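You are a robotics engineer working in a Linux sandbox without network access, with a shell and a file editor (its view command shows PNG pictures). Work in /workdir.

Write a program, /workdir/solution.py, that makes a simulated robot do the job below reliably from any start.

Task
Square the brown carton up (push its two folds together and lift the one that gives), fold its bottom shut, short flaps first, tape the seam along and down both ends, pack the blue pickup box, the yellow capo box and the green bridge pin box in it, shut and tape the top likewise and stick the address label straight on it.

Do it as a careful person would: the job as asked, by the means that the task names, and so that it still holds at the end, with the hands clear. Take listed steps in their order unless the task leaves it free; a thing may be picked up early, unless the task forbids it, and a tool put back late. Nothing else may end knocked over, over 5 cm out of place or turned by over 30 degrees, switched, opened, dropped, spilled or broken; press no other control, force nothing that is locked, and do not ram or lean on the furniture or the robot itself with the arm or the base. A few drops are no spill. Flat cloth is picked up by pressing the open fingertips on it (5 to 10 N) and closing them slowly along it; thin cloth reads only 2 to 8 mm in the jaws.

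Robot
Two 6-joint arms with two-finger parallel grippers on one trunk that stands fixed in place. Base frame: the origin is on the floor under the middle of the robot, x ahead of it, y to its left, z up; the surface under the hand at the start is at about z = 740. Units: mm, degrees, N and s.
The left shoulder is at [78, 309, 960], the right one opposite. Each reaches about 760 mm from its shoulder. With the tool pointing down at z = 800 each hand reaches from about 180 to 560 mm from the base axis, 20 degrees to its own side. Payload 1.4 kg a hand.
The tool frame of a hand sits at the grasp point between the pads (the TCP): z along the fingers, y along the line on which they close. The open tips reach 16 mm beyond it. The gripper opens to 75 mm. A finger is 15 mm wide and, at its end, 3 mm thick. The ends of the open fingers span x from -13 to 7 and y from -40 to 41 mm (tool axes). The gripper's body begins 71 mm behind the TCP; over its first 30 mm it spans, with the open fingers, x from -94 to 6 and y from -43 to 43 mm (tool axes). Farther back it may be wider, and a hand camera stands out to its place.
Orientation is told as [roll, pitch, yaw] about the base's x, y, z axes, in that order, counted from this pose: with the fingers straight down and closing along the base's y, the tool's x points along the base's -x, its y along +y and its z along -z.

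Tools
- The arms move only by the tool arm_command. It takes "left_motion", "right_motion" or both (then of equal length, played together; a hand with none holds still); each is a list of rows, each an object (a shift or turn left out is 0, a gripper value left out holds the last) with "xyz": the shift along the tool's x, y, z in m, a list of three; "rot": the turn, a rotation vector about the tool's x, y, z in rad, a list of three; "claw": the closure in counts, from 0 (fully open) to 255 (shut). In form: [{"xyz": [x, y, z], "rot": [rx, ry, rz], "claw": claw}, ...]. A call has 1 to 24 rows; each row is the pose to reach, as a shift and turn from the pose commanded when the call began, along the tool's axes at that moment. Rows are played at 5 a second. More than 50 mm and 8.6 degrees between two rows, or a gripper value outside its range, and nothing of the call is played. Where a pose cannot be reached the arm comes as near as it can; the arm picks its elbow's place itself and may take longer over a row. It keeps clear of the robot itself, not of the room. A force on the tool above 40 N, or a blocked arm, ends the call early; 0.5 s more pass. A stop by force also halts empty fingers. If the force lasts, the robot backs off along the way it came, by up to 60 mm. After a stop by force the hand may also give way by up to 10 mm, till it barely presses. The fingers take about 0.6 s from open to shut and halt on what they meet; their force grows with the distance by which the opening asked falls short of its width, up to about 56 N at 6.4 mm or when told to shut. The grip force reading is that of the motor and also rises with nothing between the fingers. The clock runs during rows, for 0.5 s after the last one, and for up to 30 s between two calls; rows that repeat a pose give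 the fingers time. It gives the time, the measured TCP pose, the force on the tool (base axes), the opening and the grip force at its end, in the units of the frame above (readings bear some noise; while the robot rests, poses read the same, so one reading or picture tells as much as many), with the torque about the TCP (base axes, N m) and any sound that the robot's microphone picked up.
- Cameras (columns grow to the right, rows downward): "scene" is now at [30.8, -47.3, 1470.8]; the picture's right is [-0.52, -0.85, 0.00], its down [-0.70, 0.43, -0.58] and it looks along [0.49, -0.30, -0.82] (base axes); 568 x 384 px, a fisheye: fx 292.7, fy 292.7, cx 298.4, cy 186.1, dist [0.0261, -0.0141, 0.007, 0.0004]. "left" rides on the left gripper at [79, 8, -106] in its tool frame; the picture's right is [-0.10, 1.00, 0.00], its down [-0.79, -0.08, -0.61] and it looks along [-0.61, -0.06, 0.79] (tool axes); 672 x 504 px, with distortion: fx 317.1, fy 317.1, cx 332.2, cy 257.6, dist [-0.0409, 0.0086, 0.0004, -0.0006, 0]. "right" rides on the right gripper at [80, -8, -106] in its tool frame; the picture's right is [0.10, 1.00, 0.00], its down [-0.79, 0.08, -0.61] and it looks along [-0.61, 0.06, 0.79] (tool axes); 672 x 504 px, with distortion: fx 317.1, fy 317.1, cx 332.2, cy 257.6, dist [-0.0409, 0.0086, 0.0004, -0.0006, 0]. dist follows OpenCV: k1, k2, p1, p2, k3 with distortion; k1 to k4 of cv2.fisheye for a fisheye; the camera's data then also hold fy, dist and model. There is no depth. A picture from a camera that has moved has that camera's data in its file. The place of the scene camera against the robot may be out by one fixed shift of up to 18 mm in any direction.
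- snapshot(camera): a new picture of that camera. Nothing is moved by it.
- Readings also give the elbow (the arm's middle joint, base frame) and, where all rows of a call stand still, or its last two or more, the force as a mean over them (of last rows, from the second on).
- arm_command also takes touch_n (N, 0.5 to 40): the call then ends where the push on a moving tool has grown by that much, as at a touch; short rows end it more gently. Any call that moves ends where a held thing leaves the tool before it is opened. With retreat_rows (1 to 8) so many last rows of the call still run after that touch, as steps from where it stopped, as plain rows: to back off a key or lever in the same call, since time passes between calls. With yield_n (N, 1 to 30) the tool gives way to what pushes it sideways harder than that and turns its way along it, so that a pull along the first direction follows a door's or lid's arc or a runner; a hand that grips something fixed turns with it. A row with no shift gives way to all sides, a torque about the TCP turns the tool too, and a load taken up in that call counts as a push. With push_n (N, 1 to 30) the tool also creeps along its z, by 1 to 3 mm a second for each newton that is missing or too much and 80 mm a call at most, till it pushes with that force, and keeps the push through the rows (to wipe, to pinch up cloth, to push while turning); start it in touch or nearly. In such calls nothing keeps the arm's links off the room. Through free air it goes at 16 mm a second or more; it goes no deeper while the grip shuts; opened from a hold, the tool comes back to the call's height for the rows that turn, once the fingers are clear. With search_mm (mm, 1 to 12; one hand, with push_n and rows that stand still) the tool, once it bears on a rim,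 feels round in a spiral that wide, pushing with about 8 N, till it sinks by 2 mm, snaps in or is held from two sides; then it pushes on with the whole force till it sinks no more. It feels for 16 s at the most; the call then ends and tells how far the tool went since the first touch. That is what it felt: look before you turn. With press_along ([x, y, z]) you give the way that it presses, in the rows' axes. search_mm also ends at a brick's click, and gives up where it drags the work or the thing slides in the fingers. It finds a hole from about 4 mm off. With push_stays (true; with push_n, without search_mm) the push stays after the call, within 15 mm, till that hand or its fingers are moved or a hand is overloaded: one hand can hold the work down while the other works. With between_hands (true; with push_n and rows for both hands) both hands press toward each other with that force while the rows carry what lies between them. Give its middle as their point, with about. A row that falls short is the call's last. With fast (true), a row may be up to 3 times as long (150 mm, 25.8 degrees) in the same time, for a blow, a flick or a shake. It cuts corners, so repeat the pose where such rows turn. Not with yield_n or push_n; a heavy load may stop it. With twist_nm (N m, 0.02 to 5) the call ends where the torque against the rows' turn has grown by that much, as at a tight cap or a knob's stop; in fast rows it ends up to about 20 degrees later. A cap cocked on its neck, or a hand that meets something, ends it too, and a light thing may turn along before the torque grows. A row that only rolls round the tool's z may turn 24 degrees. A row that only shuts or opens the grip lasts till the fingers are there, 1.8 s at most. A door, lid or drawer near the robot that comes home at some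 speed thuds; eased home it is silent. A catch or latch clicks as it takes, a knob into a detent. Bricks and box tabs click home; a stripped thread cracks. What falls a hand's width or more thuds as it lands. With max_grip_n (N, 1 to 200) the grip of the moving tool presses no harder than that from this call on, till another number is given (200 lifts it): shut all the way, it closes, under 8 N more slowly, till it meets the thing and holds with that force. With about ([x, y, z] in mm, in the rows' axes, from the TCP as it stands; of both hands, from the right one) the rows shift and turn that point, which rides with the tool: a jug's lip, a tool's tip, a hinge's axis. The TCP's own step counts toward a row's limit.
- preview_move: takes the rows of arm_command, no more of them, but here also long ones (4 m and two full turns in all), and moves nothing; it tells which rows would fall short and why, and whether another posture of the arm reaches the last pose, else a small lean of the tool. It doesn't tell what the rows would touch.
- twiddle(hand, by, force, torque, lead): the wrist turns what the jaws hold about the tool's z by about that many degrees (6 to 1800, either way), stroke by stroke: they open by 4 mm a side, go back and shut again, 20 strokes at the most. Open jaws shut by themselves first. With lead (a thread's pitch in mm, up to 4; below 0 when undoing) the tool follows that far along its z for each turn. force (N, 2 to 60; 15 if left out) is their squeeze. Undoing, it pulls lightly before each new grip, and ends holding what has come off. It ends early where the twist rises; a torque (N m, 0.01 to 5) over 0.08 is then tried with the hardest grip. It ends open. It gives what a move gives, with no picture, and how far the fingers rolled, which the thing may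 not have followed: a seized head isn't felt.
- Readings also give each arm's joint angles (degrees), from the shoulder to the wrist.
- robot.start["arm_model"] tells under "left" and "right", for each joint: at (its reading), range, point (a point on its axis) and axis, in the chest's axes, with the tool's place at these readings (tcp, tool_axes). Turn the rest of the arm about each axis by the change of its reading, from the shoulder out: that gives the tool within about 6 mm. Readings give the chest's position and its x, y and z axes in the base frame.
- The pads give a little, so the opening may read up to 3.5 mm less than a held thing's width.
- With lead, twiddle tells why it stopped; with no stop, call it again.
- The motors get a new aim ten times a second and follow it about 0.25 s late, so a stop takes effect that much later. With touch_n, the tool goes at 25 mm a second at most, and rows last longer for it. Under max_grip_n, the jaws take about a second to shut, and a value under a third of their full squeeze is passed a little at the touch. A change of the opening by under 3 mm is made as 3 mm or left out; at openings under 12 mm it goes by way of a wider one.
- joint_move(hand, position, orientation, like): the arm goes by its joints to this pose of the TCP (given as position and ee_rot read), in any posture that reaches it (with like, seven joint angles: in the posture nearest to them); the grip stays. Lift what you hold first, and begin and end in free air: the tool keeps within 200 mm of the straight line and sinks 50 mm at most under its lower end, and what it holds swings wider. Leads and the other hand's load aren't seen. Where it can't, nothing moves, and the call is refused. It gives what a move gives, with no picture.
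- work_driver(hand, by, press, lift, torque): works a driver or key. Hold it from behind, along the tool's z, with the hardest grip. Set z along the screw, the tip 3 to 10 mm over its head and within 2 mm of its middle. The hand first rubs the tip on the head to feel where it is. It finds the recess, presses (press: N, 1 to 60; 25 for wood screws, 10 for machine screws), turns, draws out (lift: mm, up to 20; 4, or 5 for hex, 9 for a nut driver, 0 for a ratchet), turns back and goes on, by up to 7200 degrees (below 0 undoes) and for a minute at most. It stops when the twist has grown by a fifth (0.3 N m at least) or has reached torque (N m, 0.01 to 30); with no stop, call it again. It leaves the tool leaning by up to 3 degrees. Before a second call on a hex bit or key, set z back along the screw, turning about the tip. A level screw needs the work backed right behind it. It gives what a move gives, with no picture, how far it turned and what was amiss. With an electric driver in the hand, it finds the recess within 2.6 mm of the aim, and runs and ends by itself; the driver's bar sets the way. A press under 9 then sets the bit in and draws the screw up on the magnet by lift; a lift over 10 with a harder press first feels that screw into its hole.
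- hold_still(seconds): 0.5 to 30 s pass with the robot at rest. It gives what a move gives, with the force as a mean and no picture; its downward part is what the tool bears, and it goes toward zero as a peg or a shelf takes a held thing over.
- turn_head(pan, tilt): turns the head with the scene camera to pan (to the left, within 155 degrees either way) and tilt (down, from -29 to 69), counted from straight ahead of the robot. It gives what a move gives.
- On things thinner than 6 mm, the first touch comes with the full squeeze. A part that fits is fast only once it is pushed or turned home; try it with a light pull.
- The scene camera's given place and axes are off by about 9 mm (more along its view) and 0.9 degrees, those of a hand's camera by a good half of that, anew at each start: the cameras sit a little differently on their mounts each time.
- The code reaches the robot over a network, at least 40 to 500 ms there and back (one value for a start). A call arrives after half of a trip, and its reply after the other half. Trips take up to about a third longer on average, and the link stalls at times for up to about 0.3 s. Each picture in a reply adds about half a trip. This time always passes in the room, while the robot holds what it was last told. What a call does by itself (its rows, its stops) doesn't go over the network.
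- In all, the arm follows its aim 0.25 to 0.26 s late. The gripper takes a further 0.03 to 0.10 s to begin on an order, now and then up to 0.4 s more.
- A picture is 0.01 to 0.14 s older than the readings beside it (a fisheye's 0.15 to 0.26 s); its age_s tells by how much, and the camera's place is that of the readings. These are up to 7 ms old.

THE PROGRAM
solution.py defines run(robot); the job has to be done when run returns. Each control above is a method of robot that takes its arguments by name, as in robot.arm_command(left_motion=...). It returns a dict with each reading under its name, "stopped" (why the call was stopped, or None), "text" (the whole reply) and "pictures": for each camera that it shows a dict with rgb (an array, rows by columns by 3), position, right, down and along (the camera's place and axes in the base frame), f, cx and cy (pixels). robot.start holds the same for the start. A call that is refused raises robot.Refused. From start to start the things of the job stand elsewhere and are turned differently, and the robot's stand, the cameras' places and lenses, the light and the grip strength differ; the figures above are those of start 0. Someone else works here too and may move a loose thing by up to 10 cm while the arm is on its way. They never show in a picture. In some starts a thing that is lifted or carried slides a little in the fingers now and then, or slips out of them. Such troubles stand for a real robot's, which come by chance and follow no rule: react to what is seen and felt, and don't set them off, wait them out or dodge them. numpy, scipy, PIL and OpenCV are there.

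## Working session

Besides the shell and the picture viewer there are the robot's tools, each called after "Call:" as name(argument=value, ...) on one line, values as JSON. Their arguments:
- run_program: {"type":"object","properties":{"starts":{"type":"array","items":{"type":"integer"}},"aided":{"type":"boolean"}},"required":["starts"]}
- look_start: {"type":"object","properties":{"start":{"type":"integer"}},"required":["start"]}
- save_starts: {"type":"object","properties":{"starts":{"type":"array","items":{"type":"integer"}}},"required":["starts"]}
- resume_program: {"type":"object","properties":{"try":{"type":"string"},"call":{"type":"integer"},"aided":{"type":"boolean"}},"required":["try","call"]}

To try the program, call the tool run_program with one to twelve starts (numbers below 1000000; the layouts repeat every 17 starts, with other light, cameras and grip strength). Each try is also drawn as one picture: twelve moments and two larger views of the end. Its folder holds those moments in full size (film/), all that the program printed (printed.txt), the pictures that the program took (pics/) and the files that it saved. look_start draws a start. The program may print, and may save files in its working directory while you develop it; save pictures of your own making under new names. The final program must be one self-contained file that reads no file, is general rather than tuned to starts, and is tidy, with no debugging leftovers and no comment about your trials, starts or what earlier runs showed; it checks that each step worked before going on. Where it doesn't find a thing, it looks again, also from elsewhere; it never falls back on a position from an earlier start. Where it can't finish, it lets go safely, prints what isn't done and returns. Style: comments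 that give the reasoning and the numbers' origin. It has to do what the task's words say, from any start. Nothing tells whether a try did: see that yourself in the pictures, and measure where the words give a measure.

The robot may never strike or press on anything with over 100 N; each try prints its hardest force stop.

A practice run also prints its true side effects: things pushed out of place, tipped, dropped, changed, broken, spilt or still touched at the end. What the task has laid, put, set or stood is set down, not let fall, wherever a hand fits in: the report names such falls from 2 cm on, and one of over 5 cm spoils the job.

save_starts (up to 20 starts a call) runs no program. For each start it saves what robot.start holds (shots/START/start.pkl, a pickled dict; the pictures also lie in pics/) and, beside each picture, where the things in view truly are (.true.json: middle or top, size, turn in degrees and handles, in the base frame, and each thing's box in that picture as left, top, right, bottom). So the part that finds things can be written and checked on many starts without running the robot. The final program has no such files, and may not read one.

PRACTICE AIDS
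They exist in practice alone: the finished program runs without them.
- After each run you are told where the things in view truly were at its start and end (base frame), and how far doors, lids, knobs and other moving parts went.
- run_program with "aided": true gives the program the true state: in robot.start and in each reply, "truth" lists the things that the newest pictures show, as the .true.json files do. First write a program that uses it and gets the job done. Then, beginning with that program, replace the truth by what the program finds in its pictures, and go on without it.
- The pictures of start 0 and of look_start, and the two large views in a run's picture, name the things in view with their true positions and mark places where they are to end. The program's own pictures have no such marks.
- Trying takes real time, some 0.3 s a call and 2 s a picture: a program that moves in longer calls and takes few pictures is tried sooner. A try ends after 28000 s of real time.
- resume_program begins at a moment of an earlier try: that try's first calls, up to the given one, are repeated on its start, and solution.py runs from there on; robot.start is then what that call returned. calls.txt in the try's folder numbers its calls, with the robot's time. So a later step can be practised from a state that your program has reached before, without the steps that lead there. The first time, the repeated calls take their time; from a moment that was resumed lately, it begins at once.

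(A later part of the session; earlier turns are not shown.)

```bash
cd /workdir && cat dev/devlib.py
```

```text
import os, time, warnings, base64, traceback
warnings.simplefilter('ignore')
np.set_printoptions(precision=1, suppress=True, linewidth=200)
def I(v): return '[' + ' '.join(f'{x:.0f}' for x in np.round(v) + 0) + ']'
def brief(m, flaps=True):
    return f"{I(m.middle)} y{yaw_of(m.R):.0f} r{m.roll} sq{m.square:.0f} " + ' '.join(f"{k[0][0].upper()}{'BT'[k[1] > 0]}{v:.0f}" for k, v in m.flaps.items() if abs(v) > 2.5 and flaps)
class Dev:
    """development hooks: logging, state saving for resume"""
    def __init__(s):
        s.f = open('log.txt', 'w', buffering=1) if os.path.exists('.link') else None
        s.tr = open('trace.txt', 'w', buffering=1) if s.f else None
        s.n = 0; s.truth = {}; s.states = {}; s.t0 = time.time(); s.gauge = None; s.job = None; s.seen = None; s.stop_at = None; s.aided = False; s.want = False
    def note(s, *a): print(*a, file=s.f)
    def hook(s, robot):
        dev = s
        class Proxy:
            start = robot.start; Refused = robot.Refused
            def __getattr__(p, name):
                def g(**kw):
                    dev.n += 1; r = getattr(robot, name)(**kw); dev.eat(r); return r
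                return g
        s.eat(robot.start); return Proxy()
    def eat(s, r):
        for t in r.get('truth') or []: s.truth[t['name']] = dict(t, n=s.n); s.aided = True
    def moved(s, b, paths):
        r = b.reply
        if s.f: print(s.n, *[f"{a.name[0]} tip {I(a.goal.p + TIP * a.goal.R[:, 2])} err {I(a.pose.p + TIP * a.pose.R[:, 2] - a.goal.p - TIP * a.goal.R[:, 2])} {a.pose.apart(a.goal)[1]:.0f}d want {I(a.goal.force)} F {I(a.force_at(a.pose.p + TIP * a.pose.R[:, 2]))} read {I(r[a.name + '_contact_force'])} w{a.width:.0f} lag{a.told.apart(a.chain(a.q)[2])[0]:.0f} |" for a in paths], file=s.tr)
        if r['stopped']: s.note(s.n, 'STOP', r['stopped'][:110])
        extra = [l for l in r['text'].split('\n') if any(w in l for w in ('thud', 'short', 'clear of', 'snap', 'leant'))]
        if extra: s.note(s.n, 'TEXT', extra)
    def pack(s, job):
        b = job.body; robot, reply = b.robot, b.reply; b.robot = None; b.reply = {k: v for k, v in reply.items() if k not in ('pictures', 'truth')}
        try: return dumps(dict(job=job, gauge=s.gauge, seen=s.seen))
        finally: b.robot, b.reply = robot, reply
    def step(s, job, name):
        s.note(f'== {s.n} {name} #{job.tries[name]} ({time.time() - s.t0:.0f} s)')
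        job.tries[name] -= 1; s.states[s.n] = (name, s.pack(job)); job.tries[name] += 1
        if s.f: pickle.dump(s.states, open('states.pkl', 'wb'))
        if s.stop_at and s.stop_at(job, name): raise SystemExit
    def looked(s, b, cam, r):
        c = r['pictures'][cam]; k = 1 if cam == 'scene' else -1
        cv2.imwrite(f'v{s.n:04d}{cam[0]}.jpg', c['rgb'][::k, ::k, ::-1], [1, 90])
        d = dict(c); d['rgb'] = cv2.imencode('.png', c['rgb'])[1]
        pickle.dump(dict(n=s.n, cam=cam, pic=d, truth=r.get('truth'), state=s.pack(s.job)), open(f'q{s.n:04d}.pkl', 'wb'))
    def chose(s, what, e, score):
        if e == -np.inf: return s.note('choose', what, 'NONE')
        shape, st, ans = s.best; txt = ''
        if e < 0.3:
            k = int(np.argmin([ease(shape, [x]) for x in st])); txt = f'station {k}/{len(st)} ' + why(st[k][1], shape, st[k][0])
        s.note('choose', what, round(e, 2), [x for x in ans if np.isscalar(x)] if isinstance(ans, tuple) else ans, txt)
    def surveyed(s, job, error):
        s.note('survey dz', error[2].round(1), 'front', job.front, 'border', job.border, 'leaflet', I(job.leaflet.p), 'gun', job.gun and I(job.gun.p), 'label', job.label and I(job.label.p), list(job.boxes))
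        if not s.aided: return
        pairs = [(b.p, s.truth[k]['centre']) for k, b in job.boxes.items() if k in s.truth] + [(job.carton.wall('front').p, s.truth['brown carton']['centre'])]
        if job.gun and 'red tape gun' in s.truth: pairs.append((job.gun.p + job.gun.R @ [-141.5, 50.3, 1], s.truth['red tape gun']['centre']))
        a, t = np.array(pairs, float).transpose(1, 0, 2); a0, t0 = a.mean(0), t.mean(0); a, t = a - a0, t - t0
        R = rot_z(atan2d((t[:, 0] * a[:, 1] - t[:, 1] * a[:, 0]).sum(), (t[:, :2] * a[:, :2]).sum())); s.gauge = (R, (a0 - R @ t0) * [1, 1, 0])
        s.note('gauge', (a0 - t0).round(1), round(yaw_of(R), 2), 'res', abs(a - t @ R.T).max(0).round(1))
    def at(s, p): return s.gauge[0] @ np.array(p, float) + s.gauge[1]
    def true_carton(s, like):
        """the carton as the truth has it, in the calibration's frame"""
        fresh = {k[13:]: t for k, t in s.truth.items() if k.startswith('brown carton') and t['n'] >= s.n - 2}
        if len(fresh) < 3: return None
        old = s.seen or like
        a = next((t['now'] if k != 'back wall' else 180 - t['now'] for k, t in fresh.items() if k.endswith('wall')), old.square)
        flaps = {**old.flaps, **{(k.split()[0], 1 if 'top' in k else -1): t['now'] for k, t in fresh.items() if k.endswith('flap')}}
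        def res(x, R):
            m = Carton(x[:3], turn(x[3:]) @ R, a, flaps)
            r = [(m.wall(k.split()[0] if k else 'front') if not k.endswith('flap') else m.flap(k.split()[0], 1 if 'top' in k else -1)).p - s.at(t['centre']) for k, t in fresh.items() if k != 'inside']
            return np.r_[np.ravel(r), x[3:] * 1e-3]
        f, R = min(((least_squares(res, np.r_[c.p, 0, 0, 0], args=(c.R,)), c.R) for c in (like, old)), key=lambda r: r[0].cost)
        m = s.seen = Carton(f.x[:3], turn(f.x[3:]) @ R, a, flaps); m.fresh = [k for k in fresh if k.endswith('flap')]; return m
    def watched(s, job, what, arm=None):
        if arm: return s.note('     ', s.n, what, *[f'{a.name[0]} err {I(a.pose.p - a.goal.p)} F {I(a.force_at(a.pose.p + TIP * a.pose.R[:, 2]))}' for a in job.body.arms if a is arm or a.goal.force.any()])
        c = job.carton; txt = ''
        if s.gauge:
            def off(name, p):
                t = s.truth.get(name); return I(p - s.at(t['centre'])) if t and t['n'] >= s.n - 2 else None
            if what in ('watch', 'close'):
                m = s.true_carton(c)
                if m:
                    bad = [f"{k[0][0].upper()}{'BT'[k[1] > 0]}{v:.0f}" for k, v in m.flaps.items() if abs(v - c.flaps[k]) > 5 and f"{k[0]} {'top' if k[1] > 0 else 'bottom'} flap" in m.fresh]
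                    txt = f'| err {I(c.middle - m.middle)} {I(turn_of(c.R @ m.R.T))} sq{c.square - m.square:.0f} ' + ('TRUE ' + ' '.join(bad) if bad else '')
            elif what == 'gun': txt = f"gun err {off('red tape gun', job.gun.p + job.gun.R @ [-141.5, 50.3, 1])}"
            elif what == 'label': txt = f"label err {off('address label', job.label.p)}"
            elif what in job.boxes or what in job.packed:
                t = s.truth.get(what); txt = f'err {off(what, {**job.boxes, **job.contents()}[what].p)}'
                if what in job.packed and t: txt += f" in carton {I((s.at(t['centre']) - c.middle) @ c.R)} yaw {t['yaw'] - yaw_of(c.R):.0f} tilt {t['tilt']} age {s.n - t['n']}"
        s.note('  ', s.n, what, brief(c) if what in ('watch', 'close') else '', txt)
    def peek(s, job, what):
        if not (s.f and s.aided and s.peeking): return
        job.body.look('scene'); w = [t['now'] if 'back' not in k else 180 - t['now'] for k, t in s.truth.items() if k.startswith('brown carton') and k.endswith('wall') and 'now' in t and t['n'] == s.n]
        s.note('      peek', s.n, what, w[:1], *[I(a.force_at(a.pose.p + TIP * a.pose.R[:, 2])) for a in job.body.arms])
    peeking = False
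    def opening(s, job, push, most): pass
    def rolled(s, job, step):
        R = job.right; e = (R.pose.p + R.pose.R @ job.held.p - R.goal.p - R.goal.R @ job.held.p); w = job.carton.way
        s.note('     ', s.n, 'roll', I(step), 'err', I([e @ w, e @ np.cross(w, Z), e[2]]), 'w', R.width, 'L', I(job.left.pose.p - job.left.goal.p), len(job.body.heard))
    def in_hand(s, job, what):
        job.glance(job.right) if what != 'label' else job.glance(job.left, job.right)
        t = s.truth.get('red tape gun'); R = job.right.pose
        if what == 'label' or not s.gauge or not t or t['n'] < s.n - 1: return s.note('  ', s.n, 'in hand', what, s.truth.get('address label') if what == 'label' else '')
        G = Pose(R.p + R.R @ job.held.p, R.R @ job.held.R)
        s.note('  ', s.n, 'in hand', what, 'centre', I((s.at(t['centre']) - G.p) @ G.R - [-141.5, 50.3, 1]), 'handle', I((s.at(t['handles'][0]) - G.p) @ G.R - [-235, 32, 1]), 'tilt', t['tilt'], round(np.degrees(np.arccos(G.R[2, 2]))), 'w', job.right.width)
def dumps(o):
    import io
    class P(pickle.Pickler):
        def reducer_override(p, x):
            if type(x).__name__ in ('Job', 'Body', 'Arm', 'Pose', 'Block', 'Carton'): return dict, (), None, None, iter([('__class', type(x).__name__), *x.__dict__.items()])
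            return NotImplemented
    f = io.BytesIO(); P(f).dump(o); return f.getvalue()
def loads(b):
    done = {}
    def conv(x):
        if id(x) in done: return done[id(x)]
        if isinstance(x, dict) and '__class' in x:
            o = done[id(x)] = object.__new__(globals()[x['__class']]); o.__dict__.update(dict(eases={}, stuck=None, smoothed=False, failed_grasps=[], dead_ends=[], blind_spots=[], failures=collections.Counter(), hopeless=collections.defaultdict(list)) if x['__class'] == 'Job' else {}); o.__dict__.update({k: conv(v) for k, v in x.items() if k != '__class' and not (k == 'out_of_reach' and isinstance(v, collections.Counter))}); return o
        if type(x) is dict: return {k: conv(v) for k, v in x.items()}
        if type(x) is collections.defaultdict: return collections.defaultdict(list, {k: conv(v) for k, v in x.items()})
        if type(x) in (list, tuple): return type(x)(map(conv, x))
        return x
    raw = pickle.loads(b); return conv(raw)
def why(obs,shape,pose):
    points, radii, room = shape.spheres(pose)
    gap = obs.gaps(points)-radii-shape.want
    b,k=np.unravel_index(gap.argmin(),gap.shape)
    o=f'room {shape.arm.room(pose):.0f} q{I(shape.arm.joints_for(pose))} gap {gap.min():.0f} to {b} {I(obs.p[b])} by {I(shape.balls[k]) if k<len(shape.balls) else k-len(shape.balls)}'
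    told=shape.spheres(pose,True)[0]; deck=(obs.gaps(told,slice(1,2))[0]-np.where(radii==LENS,28,13)-radii).min()
    if deck<5: o+=f' deck {deck:.0f}'
    if obs.other:
        for t in (False,True):
            p,_,room=shape.spheres(pose,t); m,r,its=obs.other[t]; d=cdist(p,m)-r-radii[:,None]-np.maximum(room[:,None],its)
            o+=f' other{int(t)} {d.min():.0f}'
    return o
def overlay(scale=2, most=3, pad=25):
    """crops of the last fit: green = matched, red = not; big = rim"""
    outlines, own, ok, sd = DEV.fitted; ims = []; k = 0; order = np.argsort([-len(o.block) for o in outlines])[:most]
    for i, o in enumerate(outlines):
        good = ok[k:k + len(o.block)]; k += len(o.block)
        if i not in order: continue
        lo = np.maximum(o.pixels.min(0) - pad, 0).astype(int); hi = (o.pixels.max(0) + pad).astype(int)
        im = o.view.rgb[lo[1]:hi[1], lo[0]:hi[0]]; s = min(440 / im.shape[1], 330 / im.shape[0]); im = cv2.resize(im, None, fx=s, fy=s, interpolation=cv2.INTER_CUBIC)
        for p, g, r in zip((o.pixels - lo + .5) * s - .5, good, o.rim): cv2.circle(im, tuple((p * 16).astype(int)), 24 if r else 10, (0, 255, 0) if g else (255, 0, 0), -1, cv2.LINE_AA, 4)
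        if o.view.arm: im = im[::-1, ::-1]
        t = np.zeros((330, 440, 3), np.uint8); t[:im.shape[0], :im.shape[1]] = im[:330, :440]; ims.append(t)
    return np.hstack(ims + [np.zeros((330, 440, 3), np.uint8)] * (most - len(ims)))[..., ::-1]
RESUME = None
DEV = Dev()
def dev_job(robot):
    robot = DEV.hook(robot)
    if RESUME:
        d = loads(base64.b64decode(RESUME[1])); job = DEV.job = d['job']; DEV.n, DEV.gauge, DEV.seen = RESUME[0], d['gauge'], d['seen']
        job.body.robot = robot; job.body.take(robot.start)
    else:
        job = DEV.job = Job(robot); job.survey()
    return job
def dev_run(robot, stop_at=None):
    DEV.stop_at = stop_at
    try:
        job = dev_job(robot); left = job.work(); DEV.note('END', left, DEV.n, round(time.time() - DEV.t0), 'clock', job.body.reply['clock']); print('END', left)
        t = DEV.truth.get('address label')
        if t and DEV.gauge: DEV.note('label', I((DEV.at(t['centre']) - job.carton.middle) @ job.carton.R), 'yaw', t['yaw'] - yaw_of(job.carton.R), t['tilt'], t['size'])
    except SystemExit: DEV.note('END stop')
    except Exception: DEV.note('END crash', traceback.format_exc()); print('crash')
```

Call:
run_program(starts=[137,142,140,143,146,144,145,136], aided=true)

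```text
start 137: the program ran to its end; ended at 1618 s after 955 calls; force stops 0; side effects: none; picture: runs/118_start137/film.png
truly, at the start (base frame, mm): brown carton middle [370.0, -212.0, 742.0], turned -93.0 degrees; blue pickup box middle [223.0, 50.0, 758.0], turned -92.0 degrees; brown carton inside top [325.0, -210.0, 818.0], turned -93.0 degrees; yellow capo box middle [308.0, 50.0, 754.0], turned -89.0 degrees; green bridge pin box middle [411.0, 80.0, 753.0], turned -6.0 degrees; address label middle [528.0, 50.0, 815.0], turned -90.0 degrees; brown carton left wall middle [372.0, -177.0, 748.0], turned to 2.0 degrees (shut 90.0, open 0.0); brown carton front bottom flap middle [281.0, -207.0, 742.0], turned to 0.0 degrees (shut 90.0, open 0.0); brown carton back wall middle [361.0, -362.0, 751.0], turned to 178.0 degrees (shut 90.0, open 0.0); brown carton left bottom flap middle [287.0, -172.0, 748.0], turned to 0.0 degrees (shut 90.0, open 0.0); brown carton front top flap middle [458.0, -218.0, 742.0], turned to 0.0 degrees (shut 90.0, open 0.0); brown carton left top flap middle [456.0, -182.0, 748.0], turned to 0.0 degrees (shut 90.0, open 0.0); brown carton back bottom flap middle [272.0, -357.0, 751.0], turned to 0.0 degrees (shut 90.0, open 0.0); brown carton back top flap middle [450.0, -367.0, 751.0], turned to 0.0 degrees (shut 90.0, open 0.0); new potentiometer middle [313.0, 231.0, 758.0], turned -90.0 degrees; chrome dome knob middle [260.0, 240.0, 749.0], turned -90.0 degrees
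truly, at the end (base frame, mm): brown carton middle [483.0, -195.0, 792.0], turned -60.0 degrees; address label middle [418.0, -233.0, 845.0], turned -150.0 degrees; brown carton back top flap middle [386.0, -257.0, 843.0], turned to 90.1 degrees (shut 90.0, open 0.0); brown carton right top flap middle [453.0, -300.0, 839.0], turned to 89.9 degrees (shut 90.0, open 0.0); brown carton back wall middle [352.0, -276.0, 792.0], turned to 92.0 degrees (shut 90.0, open 0.0); brown carton left top flap middle [382.0, -171.0, 839.0], turned to 90.7 degrees (shut 90.0, open 0.0); brown carton front top flap middle [450.0, -214.0, 843.0], turned to 90.2 degrees (shut 90.0, open 0.0); brown carton right wall middle [473.0, -333.0, 792.0], turned to 88.0 degrees (shut 90.0, open 0.0); brown carton back bottom flap middle [386.0, -257.0, 742.0], turned to 90.0 degrees (shut 90.0, open 0.0); brown carton left wall middle [362.0, -138.0, 792.0], turned to 88.0 degrees (shut 90.0, open 0.0); new potentiometer middle [313.0, 231.0, 758.0], turned -90.0 degrees; chrome dome knob middle [260.0, 240.0, 749.0], turned -90.0 degrees; cream coil cover middle [372.0, 230.0, 749.0], turned -90.0 degrees; knurled brass nut middle [206.0, 250.0, 756.0], turned -90.0 degrees; red tape gun middle [359.0, -570.0, 769.0], turned 2.0 degrees; cream coil cover middle [430.0, 230.0, 749.0], turned -90.0 degrees
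truly, parts that move: brown carton left wall turns from 90 (shut) to 0 (open) degrees: 2 at the start, 2 to 135 on the way, 88 at the end; brown carton front bottom flap turns from 90 (shut) to 0 (open) degrees: 0 at the start, -3 to 90.3 on the way, 89.9 at the end; brown carton back wall turns from 90 (shut) to 0 (open) degrees: 178 at the start, 45 to 178 on the way, 92 at the end; brown carton left bottom flap turns from 90 (shut) to 0 (open) degrees: 0 at the start, 0 to 165.3 on the way, 89.7 at the end; brown carton front top flap turns from 90 (shut) to 0 (open) degrees: 0 at the start, -11.3 to 90.3 on the way, 90.2 at the end; brown carton left top flap turns from 90 (shut) to 0 (open) degrees: 0 at the start, 0 to 166.6 on the way, 90.7 at the end; brown carton back bottom flap turns from 90 (shut) to 0 (open) degrees: 0 at the start, -14.6 to 90.3 on the way, 90 at the end; brown carton back top flap turns from 90 (shut) to 0 (open) degrees: 0 at the start, -0.5 to 90.4 on the way, 90.1 at the end
END None

start 142: the program ran to its end; ended at 1768 s after 964 calls; force stops 0; side effects: none; picture: runs/118_start142/film.png
truly, at the start (base frame, mm): blue pickup box middle [381.0, 182.0, 758.0], turned 156.0 degrees; brown carton inside top [457.0, -102.0, 818.0], turned -91.0 degrees; yellow capo box middle [551.0, 184.0, 754.0], turned -86.0 degrees; green bridge pin box middle [416.0, 75.0, 753.0], turned -168.0 degrees; address label middle [628.0, 100.0, 815.0], turned -90.0 degrees; knurled brass nut middle [306.0, 300.0, 756.0], turned -90.0 degrees; chrome dome knob middle [360.0, 290.0, 749.0], turned -90.0 degrees; new potentiometer middle [413.0, 281.0, 758.0], turned -90.0 degrees; knurled brass nut middle [306.0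, 350.0, 756.0], turned -90.0 degrees; nut rail middle [306.0, 350.0, 747.0], turned -90.0 degrees; cream coil cover middle [472.0, 280.0, 749.0], turned -90.0 degrees; chrome dome knob middle [360.0, 350.0, 749.0], turned -90.0 degrees; brown carton left bottom flap middle [417.0, -66.0, 748.0], turned to 0.0 degrees (shut 90.0, open 0.0); new potentiometer middle [413.0, 349.0, 758.0], turned -90.0 degrees; brown carton front bottom flap middle [412.0, -101.0, 742.0], turned to 0.0 degrees (shut 90.0, open 0.0); knurled brass nut middle [306.0, 400.0, 756.0], turned -90.0 degrees
truly, at the end (base frame, mm): brown carton middle [493.0, -176.0, 792.0], turned -58.0 degrees; address label middle [430.0, -220.0, 845.0], turned -148.0 degrees; brown carton back top flap middle [399.0, -244.0, 843.0], turned to 90.1 degrees (shut 90.0, open 0.0); brown carton back wall middle [367.0, -264.0, 792.0], turned to 92.6 degrees (shut 90.0, open 0.0); brown carton right top flap middle [468.0, -283.0, 839.0], turned to 90.5 degrees (shut 90.0, open 0.0); brown carton left top flap middle [392.0, -157.0, 836.0], turned to 94.1 degrees (shut 90.0, open 0.0); brown carton front top flap middle [461.0, -197.0, 843.0], turned to 90.2 degrees (shut 90.0, open 0.0); brown carton right wall middle [490.0, -315.0, 792.0], turned to 87.4 degrees (shut 90.0, open 0.0); brown carton left wall middle [370.0, -126.0, 792.0], turned to 87.4 degrees (shut 90.0, open 0.0); knurled brass nut middle [306.0, 300.0, 756.0], turned -90.0 degrees; red tape gun middle [458.0, -514.0, 769.0], turned 2.0 degrees; chrome dome knob middle [360.0, 290.0, 749.0], turned -90.0 degrees; new potentiometer middle [413.0, 281.0, 758.0], turned -90.0 degrees; knurled brass nut middle [306.0, 350.0, 756.0], turned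 -90.0 degrees; nut rail middle [306.0, 350.0, 747.0], turned -90.0 degrees; chrome dome knob middle [360.0, 350.0, 749.0], turned -90.0 degrees
truly, parts that move: brown carton left bottom flap turns from 90 (shut) to 0 (open) degrees: 0 at the start, 0 to 168 on the way, 89.7 at the end; brown carton front bottom flap turns from 90 (shut) to 0 (open) degrees: 0 at the start, -1.6 to 90.3 on the way, 89.9 at the end; brown carton left wall turns from 90 (shut) to 0 (open) degrees: 2 at the start, 2 to 135 on the way, 87.4 at the end; brown carton back bottom flap turns from 90 (shut) to 0 (open) degrees: 0 at the start, -15 to 90.4 on the way, 90 at the end; brown carton left top flap turns from 90 (shut) to 0 (open) degrees: 0 at the start, 0 to 166.9 on the way, 94.1 at the end; brown carton front top flap turns from 90 (shut) to 0 (open) degrees: 0 at the start, -10.8 to 90.4 on the way, 90.2 at the end; brown carton back wall turns from 90 (shut) to 0 (open) degrees: 178 at the start, 45 to 178 on the way, 92.6 at the end; brown carton right bottom flap turns from 90 (shut) to 0 (open) degrees: -0 at the start, -0 to 166 on the way, 89.7 at the end
the left hand has no proper hold of the blue pickup box; letting go and looking again
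END None

start 140: the program ran to its end; ended at 2115 s after 1139 calls; force stops 0; side effects: none; picture: runs/118_start140/film.png
truly, at the start (base frame, mm): brown carton middle [376.0, -22.0, 742.0], turned -88.0 degrees; blue pickup box middle [379.0, 268.0, 758.0], turned -40.0 degrees; brown carton inside top [332.0, -23.0, 818.0], turned -88.0 degrees; yellow capo box middle [353.0, 153.0, 754.0], turned -171.0 degrees; green bridge pin box middle [542.0, 133.0, 753.0], turned -126.0 degrees; address label middle [647.0, 233.0, 815.0], turned -104.0 degrees; brown carton front bottom flap middle [288.0, -24.0, 742.0], turned to 0.0 degrees (shut 90.0, open 0.0); brown carton left bottom flap middle [291.0, 11.0, 748.0], turned to 0.0 degrees (shut 90.0, open 0.0); brown carton back bottom flap middle [292.0, -174.0, 751.0], turned to 0.0 degrees (shut 90.0, open 0.0); brown carton back wall middle [381.0, -172.0, 751.0], turned to 178.0 degrees (shut 90.0, open 0.0); brown carton left wall middle [375.0, 13.0, 748.0], turned to 2.0 degrees (shut 90.0, open 0.0); brown carton front top flap middle [465.0, -19.0, 742.0], turned to 0.0 degrees (shut 90.0, open 0.0); brown carton left top flap middle [460.0, 16.0, 748.0], turned to 0.0 degrees (shut 90.0, open 0.0); brown carton back top flap middle [469.0, -169.0, 751.0], turned to 0.0 degrees (shut 90.0, open 0.0); chrome dome knob middle [360.0, 390.0, 749.0], turned -90.0 degrees; knurled brass nut middle [306.0, 400.0, 756.0], turned -90.0 degrees
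truly, at the end (base frame, mm): brown carton middle [504.0, -154.0, 792.0], turned -57.0 degrees; address label middle [445.0, -200.0, 845.0], turned -146.0 degrees; brown carton back top flap middle [411.0, -222.0, 843.0], turned to 90.1 degrees (shut 90.0, open 0.0); brown carton back wall middle [378.0, -243.0, 792.0], turned to 92.6 degrees (shut 90.0, open 0.0); brown carton right top flap middle [480.0, -261.0, 839.0], turned to 89.8 degrees (shut 90.0, open 0.0); brown carton left top flap middle [403.0, -136.0, 837.0], turned to 92.9 degrees (shut 90.0, open 0.0); brown carton front top flap middle [472.0, -175.0, 843.0], turned to 90.1 degrees (shut 90.0, open 0.0); brown carton right wall middle [502.0, -293.0, 792.0], turned to 87.4 degrees (shut 90.0, open 0.0); brown carton back bottom flap middle [411.0, -222.0, 742.0], turned to 90.0 degrees (shut 90.0, open 0.0); brown carton left wall middle [381.0, -105.0, 792.0], turned to 87.4 degrees (shut 90.0, open 0.0); bass side tuner middle [331.0, -600.0, 766.0], turned -90.0 degrees; treble side tuner middle [405.0, -600.0, 766.0], turned -90.0 degrees; bass side tuner middle [332.0, -655.0, 766.0], turned -90.0 degrees; red tape gun middle [566.0, -432.0, 769.0], turned -11.0 degrees; treble side tuner middle [405.0, -655.0, 766.0], turned -90.0 degrees; knurled brass nut middle [306.0, 400.0, 756.0], turned -90.0 degrees
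truly, parts that move: brown carton front bottom flap turns from 90 (shut) to 0 (open) degrees: 0 at the start, -4.2 to 90.3 on the way, 89.9 at the end; brown carton left bottom flap turns from 90 (shut) to 0 (open) degrees: 0 at the start, 0 to 164.2 on the way, 89.7 at the end; brown carton back bottom flap turns from 90 (shut) to 0 (open) degrees: 0 at the start, -15.3 to 90.3 on the way, 90 at the end; brown carton back wall turns from 90 (shut) to 0 (open) degrees: 178 at the start, 45 to 178 on the way, 92.6 at the end; brown carton left wall turns from 90 (shut) to 0 (open) degrees: 2 at the start, 2 to 135 on the way, 87.4 at the end; brown carton front top flap turns from 90 (shut) to 0 (open) degrees: 0 at the start, -10.1 to 90.3 on the way, 90.1 at the end; brown carton left top flap turns from 90 (shut) to 0 (open) degrees: 0 at the start, 0 to 165.5 on the way, 92.9 at the end; brown carton back top flap turns from 90 (shut) to 0 (open) degrees: 0 at the start, -1.5 to 90.4 on the way, 90.1 at the end
an arm fell short; letting go and looking again
the blue pickup box is not where it was; letting go and looking again
END None

start 143: the program ran to its end; ended at 1286 s after 514 calls; force stops 0; side effects: none; picture: runs/118_start143/film.png
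truly, at the start (base frame, mm): brown carton middle [533.0, -175.0, 742.0], turned -90.0 degrees; blue pickup box middle [392.0, 131.0, 758.0], turned -91.0 degrees; brown carton inside top [488.0, -175.0, 818.0], turned -90.0 degrees; yellow capo box middle [533.0, 129.0, 754.0], turned 176.0 degrees; green bridge pin box middle [631.0, 43.0, 753.0], turned 80.0 degrees; address label middle [728.0, 50.0, 815.0], turned -90.0 degrees; brown carton front bottom flap middle [444.0, -175.0, 742.0], turned to 0.0 degrees (shut 90.0, open 0.0); brown carton left bottom flap middle [448.0, -140.0, 748.0], turned to 0.0 degrees (shut 90.0, open 0.0); brown carton back bottom flap middle [444.0, -325.0, 751.0], turned to 0.0 degrees (shut 90.0, open 0.0); brown carton left wall middle [533.0, -140.0, 748.0], turned to 2.0 degrees (shut 90.0, open 0.0); knurled brass nut middle [406.0, 250.0, 756.0], turned -90.0 degrees; brown carton right bottom flap middle [448.0, -360.0, 744.0], turned to -0.0 degrees (shut 90.0, open 0.0); brown carton back wall middle [533.0, -325.0, 751.0], turned to 178.0 degrees (shut 90.0, open 0.0); chrome dome knob middle [460.0, 240.0, 749.0], turned -90.0 degrees; knurled brass nut middle [406.0, 300.0, 756.0], turned -90.0 degrees; nut rail middle [406.0, 300.0, 747.0], turned -90.0 degrees
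truly, at the end (base frame, mm): brown carton middle [525.0, -225.0, 866.0], turned -18.0 degrees; blue pickup box middle [392.0, 131.0, 758.0], turned -91.0 degrees; brown carton inside top [549.0, -152.0, 911.0], turned -18.0 degrees; yellow capo box middle [533.0, 129.0, 754.0], turned 176.0 degrees; green bridge pin box middle [631.0, 43.0, 753.0], turned 80.0 degrees; address label middle [728.0, 50.0, 815.0], turned -90.0 degrees; brown carton left bottom flap middle [482.0, -131.0, 913.0], turned to 91.0 degrees (shut 90.0, open 0.0); brown carton front bottom flap middle [537.0, -189.0, 917.0], turned to 90.3 degrees (shut 90.0, open 0.0); brown carton left wall middle [446.0, -118.0, 866.0], turned to 87.4 degrees (shut 90.0, open 0.0); knurled brass nut middle [406.0, 250.0, 756.0], turned -90.0 degrees; knurled brass nut middle [406.0, 300.0, 756.0], turned -90.0 degrees; brown carton front top flap middle [525.0, -224.0, 778.0], turned to 0.6 degrees (shut 90.0, open 0.0); chrome dome knob middle [460.0, 240.0, 749.0], turned -90.0 degrees; nut rail middle [406.0, 300.0, 747.0], turned -90.0 degrees; brown carton left top flap middle [446.0, -118.0, 782.0], turned to 0.0 degrees (shut 90.0, open 0.0); brown carton back bottom flap middle [568.0, -117.0, 917.0], turned to 90.1 degrees (shut 90.0, open 0.0)
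truly, parts that move: brown carton front bottom flap turns from 90 (shut) to 0 (open) degrees: 0 at the start, -3.2 to 90.4 on the way, 90.3 at the end; brown carton left bottom flap turns from 90 (shut) to 0 (open) degrees: 0 at the start, 0 to 164.5 on the way, 91 at the end; brown carton back bottom flap turns from 90 (shut) to 0 (open) degrees: 0 at the start, -12.4 to 90.4 on the way, 90.1 at the end; brown carton left wall turns from 90 (shut) to 0 (open) degrees: 2 at the start, 2 to 135 on the way, 87.4 at the end; brown carton right bottom flap turns from 90 (shut) to 0 (open) degrees: -0 at the start, -0 to 166.5 on the way, 92 at the end; brown carton back wall turns from 90 (shut) to 0 (open) degrees: 178 at the start, 45 to 178 on the way, 92.6 at the end; brown carton left top flap turns from 90 (shut) to 0 (open) degrees: 0 at the start, 0 to 0 on the way, 0 at the end; brown carton front top flap turns from 90 (shut) to 0 (open) degrees: 0 at the start, -4.5 to 2 on the way, 0.6 at the end
the carton can't be seen; letting go and looking again
the carton can't be seen; letting go and looking again
the carton can't be seen; letting go and looking again
the carton can't be seen; letting go and looking again
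the carton can't be seen; letting go and looking again
END get its hands free

start 146: the program ran to its end; ended at 1823 s after 1003 calls; force stops 0; side effects: none; picture: runs/118_start146/film.png
truly, at the start (base frame, mm): blue pickup box middle [406.0, 75.0, 758.0], turned -62.0 degrees; brown carton inside top [492.0, -140.0, 818.0], turned -113.0 degrees; yellow capo box middle [536.0, 53.0, 754.0], turned 124.0 degrees; green bridge pin box middle [639.0, 43.0, 753.0], turned 71.0 degrees; address label middle [728.0, 29.0, 815.0], turned -95.0 degrees; brown carton back bottom flap middle [393.0, -261.0, 751.0], turned to 0.0 degrees (shut 90.0, open 0.0); brown carton right bottom flap middle [383.0, -295.0, 744.0], turned to -0.0 degrees (shut 90.0, open 0.0); brown carton front bottom flap middle [451.0, -123.0, 742.0], turned to 0.0 degrees (shut 90.0, open 0.0); brown carton back wall middle [475.0, -296.0, 751.0], turned to 178.0 degrees (shut 90.0, open 0.0); brown carton left bottom flap middle [469.0, -92.0, 748.0], turned to 0.0 degrees (shut 90.0, open 0.0); knurled brass nut middle [406.0, 200.0, 756.0], turned -90.0 degrees; knurled brass nut middle [406.0, 250.0, 756.0], turned -90.0 degrees; chrome dome knob middle [460.0, 190.0, 749.0], turned -90.0 degrees; nut rail middle [406.0, 250.0, 747.0], turned -90.0 degrees; brown carton left wall middle [547.0, -125.0, 748.0], turned to 2.0 degrees (shut 90.0, open 0.0); knurled brass nut middle [406.0, 300.0, 756.0], turned -90.0 degrees
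truly, at the end (base frame, mm): brown carton middle [530.0, -139.0, 792.0], turned -54.0 degrees; address label middle [471.0, -187.0, 845.0], turned -146.0 degrees; brown carton back top flap middle [440.0, -211.0, 843.0], turned to 90.1 degrees (shut 90.0, open 0.0); brown carton back wall middle [409.0, -234.0, 792.0], turned to 92.5 degrees (shut 90.0, open 0.0); brown carton right top flap middle [511.0, -247.0, 839.0], turned to 89.9 degrees (shut 90.0, open 0.0); brown carton left top flap middle [428.0, -125.0, 837.0], turned to 92.5 degrees (shut 90.0, open 0.0); knurled brass nut middle [406.0, 200.0, 756.0], turned -90.0 degrees; brown carton front top flap middle [499.0, -161.0, 843.0], turned to 90.2 degrees (shut 90.0, open 0.0); brown carton right wall middle [535.0, -277.0, 792.0], turned to 87.5 degrees (shut 90.0, open 0.0); knurled brass nut middle [406.0, 250.0, 756.0], turned -90.0 degrees; brown carton back bottom flap middle [440.0, -211.0, 742.0], turned to 90.0 degrees (shut 90.0, open 0.0); nut rail middle [406.0, 250.0, 747.0], turned -90.0 degrees; chrome dome knob middle [460.0, 190.0, 749.0], turned -90.0 degrees; brown carton left wall middle [405.0, -95.0, 792.0], turned to 87.5 degrees (shut 90.0, open 0.0); knurled brass nut middle [406.0, 300.0, 756.0], turned -90.0 degrees; chrome dome knob middle [460.0, 250.0, 749.0], turned -90.0 degrees
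truly, parts that move: brown carton back bottom flap turns from 90 (shut) to 0 (open) degrees: 0 at the start, -13.2 to 90.3 on the way, 90 at the end; brown carton right bottom flap turns from 90 (shut) to 0 (open) degrees: -0 at the start, -0 to 165.7 on the way, 89.7 at the end; brown carton front bottom flap turns from 90 (shut) to 0 (open) degrees: 0 at the start, -2.3 to 90.3 on the way, 89.9 at the end; brown carton back wall turns from 90 (shut) to 0 (open) degrees: 178 at the start, 45 to 178 on the way, 92.5 at the end; brown carton left bottom flap turns from 90 (shut) to 0 (open) degrees: 0 at the start, 0 to 163.1 on the way, 89.7 at the end; brown carton left wall turns from 90 (shut) to 0 (open) degrees: 2 at the start, 2 to 135 on the way, 87.5 at the end; brown carton back top flap turns from 90 (shut) to 0 (open) degrees: 0 at the start, -0.5 to 90.4 on the way, 90.1 at the end; brown carton front top flap turns from 90 (shut) to 0 (open) degrees: 0 at the start, -10.7 to 90.3 on the way, 90.2 at the end
stopped in row 21 (left hand): the arm was blocked; the commanded pose is now the measured one; letting go and looking again
END None

start 144: the program ran to its end; ended at 1783 s after 932 calls; force stops 0; side effects: none; picture: runs/118_start144/film.png
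truly, at the start (base frame, mm): brown carton middle [323.0, -242.0, 742.0], turned -78.0 degrees; blue pickup box middle [277.0, -5.0, 758.0], turned -31.0 degrees; brown carton inside top [279.0, -251.0, 818.0], turned -78.0 degrees; yellow capo box middle [439.0, 60.0, 754.0], turned 36.0 degrees; green bridge pin box middle [404.0, -56.0, 753.0], turned -5.0 degrees; address label middle [569.0, 25.0, 815.0], turned -92.0 degrees; new potentiometer middle [313.0, 317.0, 758.0], turned -90.0 degrees; chrome dome knob middle [260.0, 310.0, 749.0], turned -90.0 degrees; bare single coil middle [372.0, 295.0, 749.0], turned -90.0 degrees; knurled brass nut middle [206.0, 300.0, 756.0], turned -90.0 degrees; brown carton left wall middle [316.0, -208.0, 748.0], turned to 2.0 degrees (shut 90.0, open 0.0); brown carton left bottom flap middle [232.0, -225.0, 748.0], turned to 0.0 degrees (shut 90.0, open 0.0); brown carton front bottom flap middle [236.0, -260.0, 742.0], turned to 0.0 degrees (shut 90.0, open 0.0); new potentiometer middle [313.0, 249.0, 758.0], turned -90.0 degrees; chrome dome knob middle [260.0, 250.0, 749.0], turned -90.0 degrees; bare single coil middle [430.0, 295.0, 749.0], turned -90.0 degrees
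truly, at the end (base frame, mm): brown carton middle [482.0, -202.0, 792.0], turned -64.0 degrees; address label middle [412.0, -238.0, 845.0], turned -155.0 degrees; brown carton back top flap middle [381.0, -258.0, 843.0], turned to 90.1 degrees (shut 90.0, open 0.0); brown carton right top flap middle [445.0, -305.0, 839.0], turned to 89.8 degrees (shut 90.0, open 0.0); brown carton back wall middle [346.0, -274.0, 792.0], turned to 92.6 degrees (shut 90.0, open 0.0); brown carton front top flap middle [448.0, -219.0, 843.0], turned to 90.1 degrees (shut 90.0, open 0.0); brown carton left top flap middle [384.0, -171.0, 838.0], turned to 92.3 degrees (shut 90.0, open 0.0); brown carton right wall middle [462.0, -339.0, 792.0], turned to 87.4 degrees (shut 90.0, open 0.0); new potentiometer middle [313.0, 181.0, 758.0], turned -90.0 degrees; chrome dome knob middle [260.0, 190.0, 749.0], turned -90.0 degrees; knurled brass nut middle [206.0, 200.0, 756.0], turned -90.0 degrees; brown carton left wall middle [366.0, -137.0, 792.0], turned to 87.4 degrees (shut 90.0, open 0.0); cream coil cover middle [372.0, 180.0, 749.0], turned -90.0 degrees; new potentiometer middle [313.0, 249.0, 758.0], turned -90.0 degrees; chrome dome knob middle [260.0, 250.0, 749.0], turned -90.0 degrees; knurled brass nut middle [206.0, 250.0, 756.0], turned -90.0 degrees
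truly, parts that move: brown carton left wall turns from 90 (shut) to 0 (open) degrees: 2 at the start, 2 to 135 on the way, 87.4 at the end; brown carton left bottom flap turns from 90 (shut) to 0 (open) degrees: 0 at the start, 0 to 167 on the way, 89.7 at the end; brown carton front bottom flap turns from 90 (shut) to 0 (open) degrees: 0 at the start, -3 to 90.3 on the way, 89.9 at the end; brown carton back bottom flap turns from 90 (shut) to 0 (open) degrees: 0 at the start, -13.3 to 90.2 on the way, 90 at the end; brown carton back wall turns from 90 (shut) to 0 (open) degrees: 178 at the start, 45 to 178 on the way, 92.6 at the end; brown carton left top flap turns from 90 (shut) to 0 (open) degrees: 0 at the start, 0 to 165.9 on the way, 92.3 at the end; brown carton front top flap turns from 90 (shut) to 0 (open) degrees: 0 at the start, -9.9 to 90.4 on the way, 90.1 at the end; brown carton back top flap turns from 90 (shut) to 0 (open) degrees: 0 at the start, -0.5 to 90.4 on the way, 90.1 at the end
END None

start 145: the program ran to its end; ended at 1464 s after 813 calls; force stops 0; side effects: none; picture: runs/118_start145/film.png
truly, at the start (base frame, mm): blue pickup box middle [211.0, -10.0, 758.0], turned 137.0 degrees; brown carton inside top [254.0, -196.0, 818.0], turned -92.0 degrees; yellow capo box middle [297.0, 115.0, 754.0], turned -56.0 degrees; green bridge pin box middle [393.0, 60.0, 753.0], turned -94.0 degrees; address label middle [541.0, 80.0, 815.0], turned -86.0 degrees; new potentiometer middle [313.0, 367.0, 758.0], turned -90.0 degrees; chrome dome knob middle [260.0, 360.0, 749.0], turned -90.0 degrees; knurled brass nut middle [206.0, 350.0, 756.0], turned -90.0 degrees; bare single coil middle [372.0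, 345.0, 749.0], turned -90.0 degrees; new potentiometer middle [313.0, 299.0, 758.0], turned -90.0 degrees; chrome dome knob middle [260.0, 300.0, 749.0], turned -90.0 degrees; knurled brass nut middle [206.0, 300.0, 756.0], turned -90.0 degrees; brown carton back wall middle [294.0, -347.0, 751.0], turned to 178.0 degrees (shut 90.0, open 0.0); nut rail middle [206.0, 300.0, 747.0], turned -90.0 degrees; brown carton left wall middle [300.0, -162.0, 748.0], turned to 2.0 degrees (shut 90.0, open 0.0); bare single coil middle [430.0, 345.0, 749.0], turned -90.0 degrees
truly, at the end (base frame, mm): brown carton middle [295.0, -388.0, 866.0], turned -69.0 degrees; blue pickup box middle [211.0, -10.0, 758.0], turned 137.0 degrees; brown carton inside top [367.0, -361.0, 911.0], turned -69.0 degrees; yellow capo box middle [309.0, 199.0, 754.0], turned 10.0 degrees; green bridge pin box middle [436.0, 193.0, 753.0], turned -104.0 degrees; address label middle [541.0, 80.0, 815.0], turned -86.0 degrees; brown carton front bottom flap middle [324.0, -377.0, 940.0], turned to 53.1 degrees (shut 90.0, open 0.0); brown carton left bottom flap middle [340.0, -288.0, 913.0], turned to 89.9 degrees (shut 90.0, open 0.0); brown carton back bottom flap middle [408.0, -338.0, 941.0], turned to 51.1 degrees (shut 90.0, open 0.0); brown carton right bottom flap middle [391.0, -427.0, 913.0], turned to 90.0 degrees (shut 90.0, open 0.0); brown carton left wall middle [325.0, -253.0, 866.0], turned to 92.3 degrees (shut 90.0, open 0.0); brown carton back wall middle [436.0, -327.0, 866.0], turned to 87.7 degrees (shut 90.0, open 0.0); brown carton right wall middle [406.0, -462.0, 866.0], turned to 92.3 degrees (shut 90.0, open 0.0); brown carton front top flap middle [296.0, -388.0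, 778.0], turned to 0.7 degrees (shut 90.0, open 0.0); brown carton left top flap middle [325.0, -254.0, 782.0], turned to 0.8 degrees (shut 90.0, open 0.0); brown carton right top flap middle [406.0, -462.0, 782.0], turned to -0.0 degrees (shut 90.0, open 0.0)
truly, parts that move: brown carton back wall turns from 90 (shut) to 0 (open) degrees: 178 at the start, 45 to 178 on the way, 87.7 at the end; brown carton left wall turns from 90 (shut) to 0 (open) degrees: 2 at the start, 2 to 135 on the way, 92.3 at the end; brown carton back bottom flap turns from 90 (shut) to 0 (open) degrees: 0 at the start, -13.4 to 90.3 on the way, 51.1 at the end; brown carton left top flap turns from 90 (shut) to 0 (open) degrees: 0 at the start, 0 to 0.9 on the way, 0.8 at the end; brown carton left bottom flap turns from 90 (shut) to 0 (open) degrees: 0 at the start, 0 to 166 on the way, 89.9 at the end; brown carton front top flap turns from 90 (shut) to 0 (open) degrees: 0 at the start, -3 to 13.3 on the way, 0.7 at the end; brown carton front bottom flap turns from 90 (shut) to 0 (open) degrees: 0 at the start, -2.8 to 90.3 on the way, 53.1 at the end; brown carton back top flap turns from 90 (shut) to 0 (open) degrees: 0 at the start, -0.9 to 2 on the way, 0.9 at the end
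the roller does not find the carton; letting go and looking again
the roller does not find the carton; letting go and looking again
no way to tape the carton; letting go and looking again
the roller does not find the carton; letting go and looking again
no way to tape the carton; letting go and looking again
the roller does not find the carton; letting go and looking again
END tape the bottom

start 136: the program ran to its end; ended at 1732 s after 1010 calls; force stops 0; side effects: none; picture: runs/118_start136/film.png
truly, at the start (base frame, mm): blue pickup box middle [301.0, 97.0, 758.0], turned 33.0 degrees; brown carton inside top [274.0, -154.0, 818.0], turned -73.0 degrees; yellow capo box middle [437.0, 114.0, 754.0], turned 108.0 degrees; green bridge pin box middle [465.0, 1.0, 753.0], turned -165.0 degrees; address label middle [571.0, 99.0, 815.0], turned -75.0 degrees; brown carton back wall middle [361.0, -284.0, 751.0], turned to 178.0 degrees (shut 90.0, open 0.0); brown carton back bottom flap middle [276.0, -310.0, 751.0], turned to 0.0 degrees (shut 90.0, open 0.0); brown carton front bottom flap middle [232.0, -167.0, 742.0], turned to 0.0 degrees (shut 90.0, open 0.0); brown carton back top flap middle [446.0, -257.0, 751.0], turned to 0.0 degrees (shut 90.0, open 0.0); brown carton left wall middle [306.0, -107.0, 748.0], turned to 2.0 degrees (shut 90.0, open 0.0); brown carton left bottom flap middle [225.0, -132.0, 748.0], turned to 0.0 degrees (shut 90.0, open 0.0); brown carton front top flap middle [401.0, -114.0, 742.0], turned to 0.0 degrees (shut 90.0, open 0.0); knurled brass nut middle [256.0, 350.0, 756.0], turned -90.0 degrees; brown carton left top flap middle [387.0, -82.0, 748.0], turned to 0.0 degrees (shut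 90.0, open 0.0); chrome dome knob middle [310.0, 360.0, 749.0], turned -90.0 degrees; new potentiometer middle [363.0, 367.0, 758.0], turned -90.0 degrees
truly, at the end (base frame, mm): brown carton middle [479.0, -182.0, 792.0], turned -59.0 degrees; address label middle [417.0, -224.0, 845.0], turned -149.0 degrees; brown carton back top flap middle [384.0, -247.0, 843.0], turned to 90.1 degrees (shut 90.0, open 0.0); brown carton right top flap middle [453.0, -288.0, 839.0], turned to 89.9 degrees (shut 90.0, open 0.0); brown carton back wall middle [352.0, -267.0, 792.0], turned to 92.6 degrees (shut 90.0, open 0.0); brown carton left top flap middle [378.0, -161.0, 838.0], turned to 91.4 degrees (shut 90.0, open 0.0); brown carton front top flap middle [447.0, -202.0, 843.0], turned to 90.2 degrees (shut 90.0, open 0.0); brown carton right wall middle [474.0, -320.0, 792.0], turned to 87.4 degrees (shut 90.0, open 0.0); brown carton back bottom flap middle [384.0, -247.0, 742.0], turned to 90.0 degrees (shut 90.0, open 0.0); knurled brass nut middle [256.0, 250.0, 756.0], turned -90.0 degrees; brown carton left wall middle [357.0, -129.0, 792.0], turned to 87.4 degrees (shut 90.0, open 0.0); chrome dome knob middle [310.0, 240.0, 749.0], turned -90.0 degrees; new potentiometer middle [363.0, 231.0, 758.0], turned -90.0 degrees; knurled brass nut middle [256.0, 300.0, 756.0], turned -90.0 degrees; cream coil cover middle [422.0, 230.0, 749.0], turned -90.0 degrees; chrome dome knob middle [310.0, 300.0, 749.0], turned -90.0 degrees
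truly, parts that move: brown carton back wall turns from 90 (shut) to 0 (open) degrees: 178 at the start, 45 to 178 on the way, 92.6 at the end; brown carton back bottom flap turns from 90 (shut) to 0 (open) degrees: 0 at the start, -14.3 to 90.4 on the way, 90 at the end; brown carton front bottom flap turns from 90 (shut) to 0 (open) degrees: 0 at the start, -1.3 to 90.4 on the way, 89.9 at the end; brown carton back top flap turns from 90 (shut) to 0 (open) degrees: 0 at the start, -0.3 to 90.3 on the way, 90.1 at the end; brown carton left wall turns from 90 (shut) to 0 (open) degrees: 2 at the start, 2 to 135 on the way, 87.4 at the end; brown carton left bottom flap turns from 90 (shut) to 0 (open) degrees: 0 at the start, 0 to 166.9 on the way, 89.7 at the end; brown carton front top flap turns from 90 (shut) to 0 (open) degrees: 0 at the start, -10 to 90.3 on the way, 90.2 at the end; brown carton left top flap turns from 90 (shut) to 0 (open) degrees: 0 at the start, 0 to 166.1 on the way, 91.4 at the end
no way to move the green bridge pin box; letting go and looking again
no way to move the green bridge pin box; letting go and looking again
no way to pack the yellow capo box; letting go and looking again
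no way to pack the yellow capo box; letting go and looking again
END None
```

```bash
cd /workdir; cat dev/l.sh; dev/l.sh 118_start143 200 | tail -60
```

```text
#!/bin/bash
# l.sh run [width] : compact log
cut -c1-${2:-190} /workdir/runs/$1/log.txt | sed 's/; the commanded pose.*//; s/\[ */[/g; s/  */ /g' | grep -v '^dry spot\|^dry gun spot\|^route [a-z]* 0.0\|^box\|^gun \[\|^label \[[-0-9]*\.\|^carton\|^calib\|^leaflet\|^recheck 0.[7-9]\|^recheck 1\|^pinned\|^seize flap 2\|^choose .* \(1.0\|0.[3-9]\)'
 208 push l err [3 1 7] F [0 2 -4] r err [-2 -3 -1] F [0 -2 2]
 depth -21
 209 push l err [0 8 -9] F [-1 4 0] r err [-2 -4 0] F [0 -5 2]
 210 push l err [-1 -1 1] F [0 1 1]
 219 watch [439 -221 866] y-85 r270 sq91 FB3 RB75 BB-6 LB84 | err [3 0 -1] [0 0 0] sq0 
== 219 crease the left bottom flap #1 (468 s)
 222 close [439 -221 867] y-85 r270 sq90 RB75 BB-7 LB82 | err [2 -1 0] [0 0 0] sq-0 
 229 astride r err [-7 0 -10] F [0 0 -2]
 237 watch [442 -217 866] y-85 r270 sq87 FB3 RB75 BB-5 LB104 | err [2 0 0] [0 0 0] sq0 
== 237 crease the right bottom flap #1 (495 s)
 240 close [442 -216 867] y-85 r270 sq87 RB74 BB-5 LB105 | err [2 1 0] [0 0 0] sq0 
 247 astride r err [-4 2 -8] F [0 0 -2]
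249 STOP stopped in row 3 (right hand): the held thing left the tool
 258 watch [438 -219 867] y-83 r270 sq88 FB3 RB96 BB-4 LB91 | err [1 0 1] [0 0 0] sq0 
== 258 fold the back bottom flap #1 (523 s)
 261 close [439 -220 867] y-84 r270 sq88 RB95 BB-3 LB92 | err [2 0 0] [0 0 0] sq1 
 268 rolled l err [4 0 9] F [-1 0 -6]
 276 watch [437 -219 868] y-83 r270 sq88 FB3 RB92 BB43 LB91 | err [2 0 1] [0 0 0] sq0 
== 276 fold the front bottom flap #1 (551 s)
 279 close [438 -219 866] y-83 r270 sq87 RB91 BB42 LB88 | err [3 -1 0] [0 0 0] sq-1 
 285 rolled l err [1 1 7] F [0 -1 -9]
 298 watch [479 -179 865] y-56 r270 sq87 FB42 RB89 BB42 LB88 | err [1 1 -1] [0 0 0] sq0 
== 298 tape the bottom #1 (586 s)
 302 gun gun err [-1 -2 5]
seize gun 21.8 51.6
 314 in hand taken centre [0 0 -2] handle [1 1 -2] tilt 0 0 w 21.8
ways up 29 [0.3]
 held [0.8 -1.1 2.7 1.3] 0.78
 320 in hand upright centre [2 -5 1] handle [2 -4 2] tilt 92 91 w 21.8
 323 close [477 -179 869] y-56 r270 sq88 FB45 RB88 BB42 LB88 | err [0 1 3] [0 0 0] sq1 
 334 shut l err [-1 -3 -3] F [1 -1 -13]
 held [0.2 -0.4 -0.1 -0.1] 0.65
 342 roll [-182 -5 2] err [0 1 3] w 21.8 L [-2 -4 -3] 0
 343 roll [-144 -5 6] err [3 -1 -1] w 21.8 L [-3 -5 -3] 2
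 344 roll [-104 0 0 12] err [-2 1 3] w 21.8 L [-2 -4 -4] 2
 held [0.1 0.1 -0.1 -0.1] 0.76
 348 roll [-104 0 2] err [0 -1 0] w 21.8 L [-2 -4 -4] 3
 349 roll [-10 0 7] err [-11 0 0] w 21.8 L [-2 -4 -4] 5
 held [-0.3 0. 0.4 0.4] 0.75
 354 roll [104 35 7] err [-8 -3 0] w 21.8 L [-2 2 0] 11
 355 roll [104 46 0 5] err [0 -1 1] w 21.8 L [-2 2 0] 11
 held [0.3 -0.1 -0.5 -0.5] 0.72
 359 roll [104 46 2] err [0 1 0] w 21.8 L [-2 2 0] 12
 366 roll [147 46 0 6] err [0 2 1] w 21.8 L [0 0 -4] 12
 held [-0.1 0. 0.2 0.1] 0.79
 369 roll [147 46 2] err [0 2 2] w 21.8 L [0 0 -4] 12
 370 roll [187 46 5] err [-38 -21 4] w 21.8 L [1 0 -5] 13
371 TEXT ['heard: snap']
 371 roll [187 33 5] err [-45 -23 3] w 21.8 L [1 0 -5] 14
 372 roll [187 44 0 8] err [0 -1 -2] w 21.8 L [0 -1 -5] 14
 held [0.1 -0.2 0.2 0.2] 0.75
 held [0.1 -0.2 -0. -0.1] 0.65
 385 in hand back centre [-2 1 -6] handle [-1 3 -7] tilt 1 0 w 21.8
414 TROUBLE the carton can't be seen
439 TROUBLE the carton can't be seen
464 TROUBLE the carton can't be seen
489 TROUBLE the carton can't be seen
514 TROUBLE the carton can't be seen
END get its hands free 514 1246 clock 1285.9
label [-44 54 336] yaw -34.1278432973508 0 [76.0, 114.0, 0.0]
```

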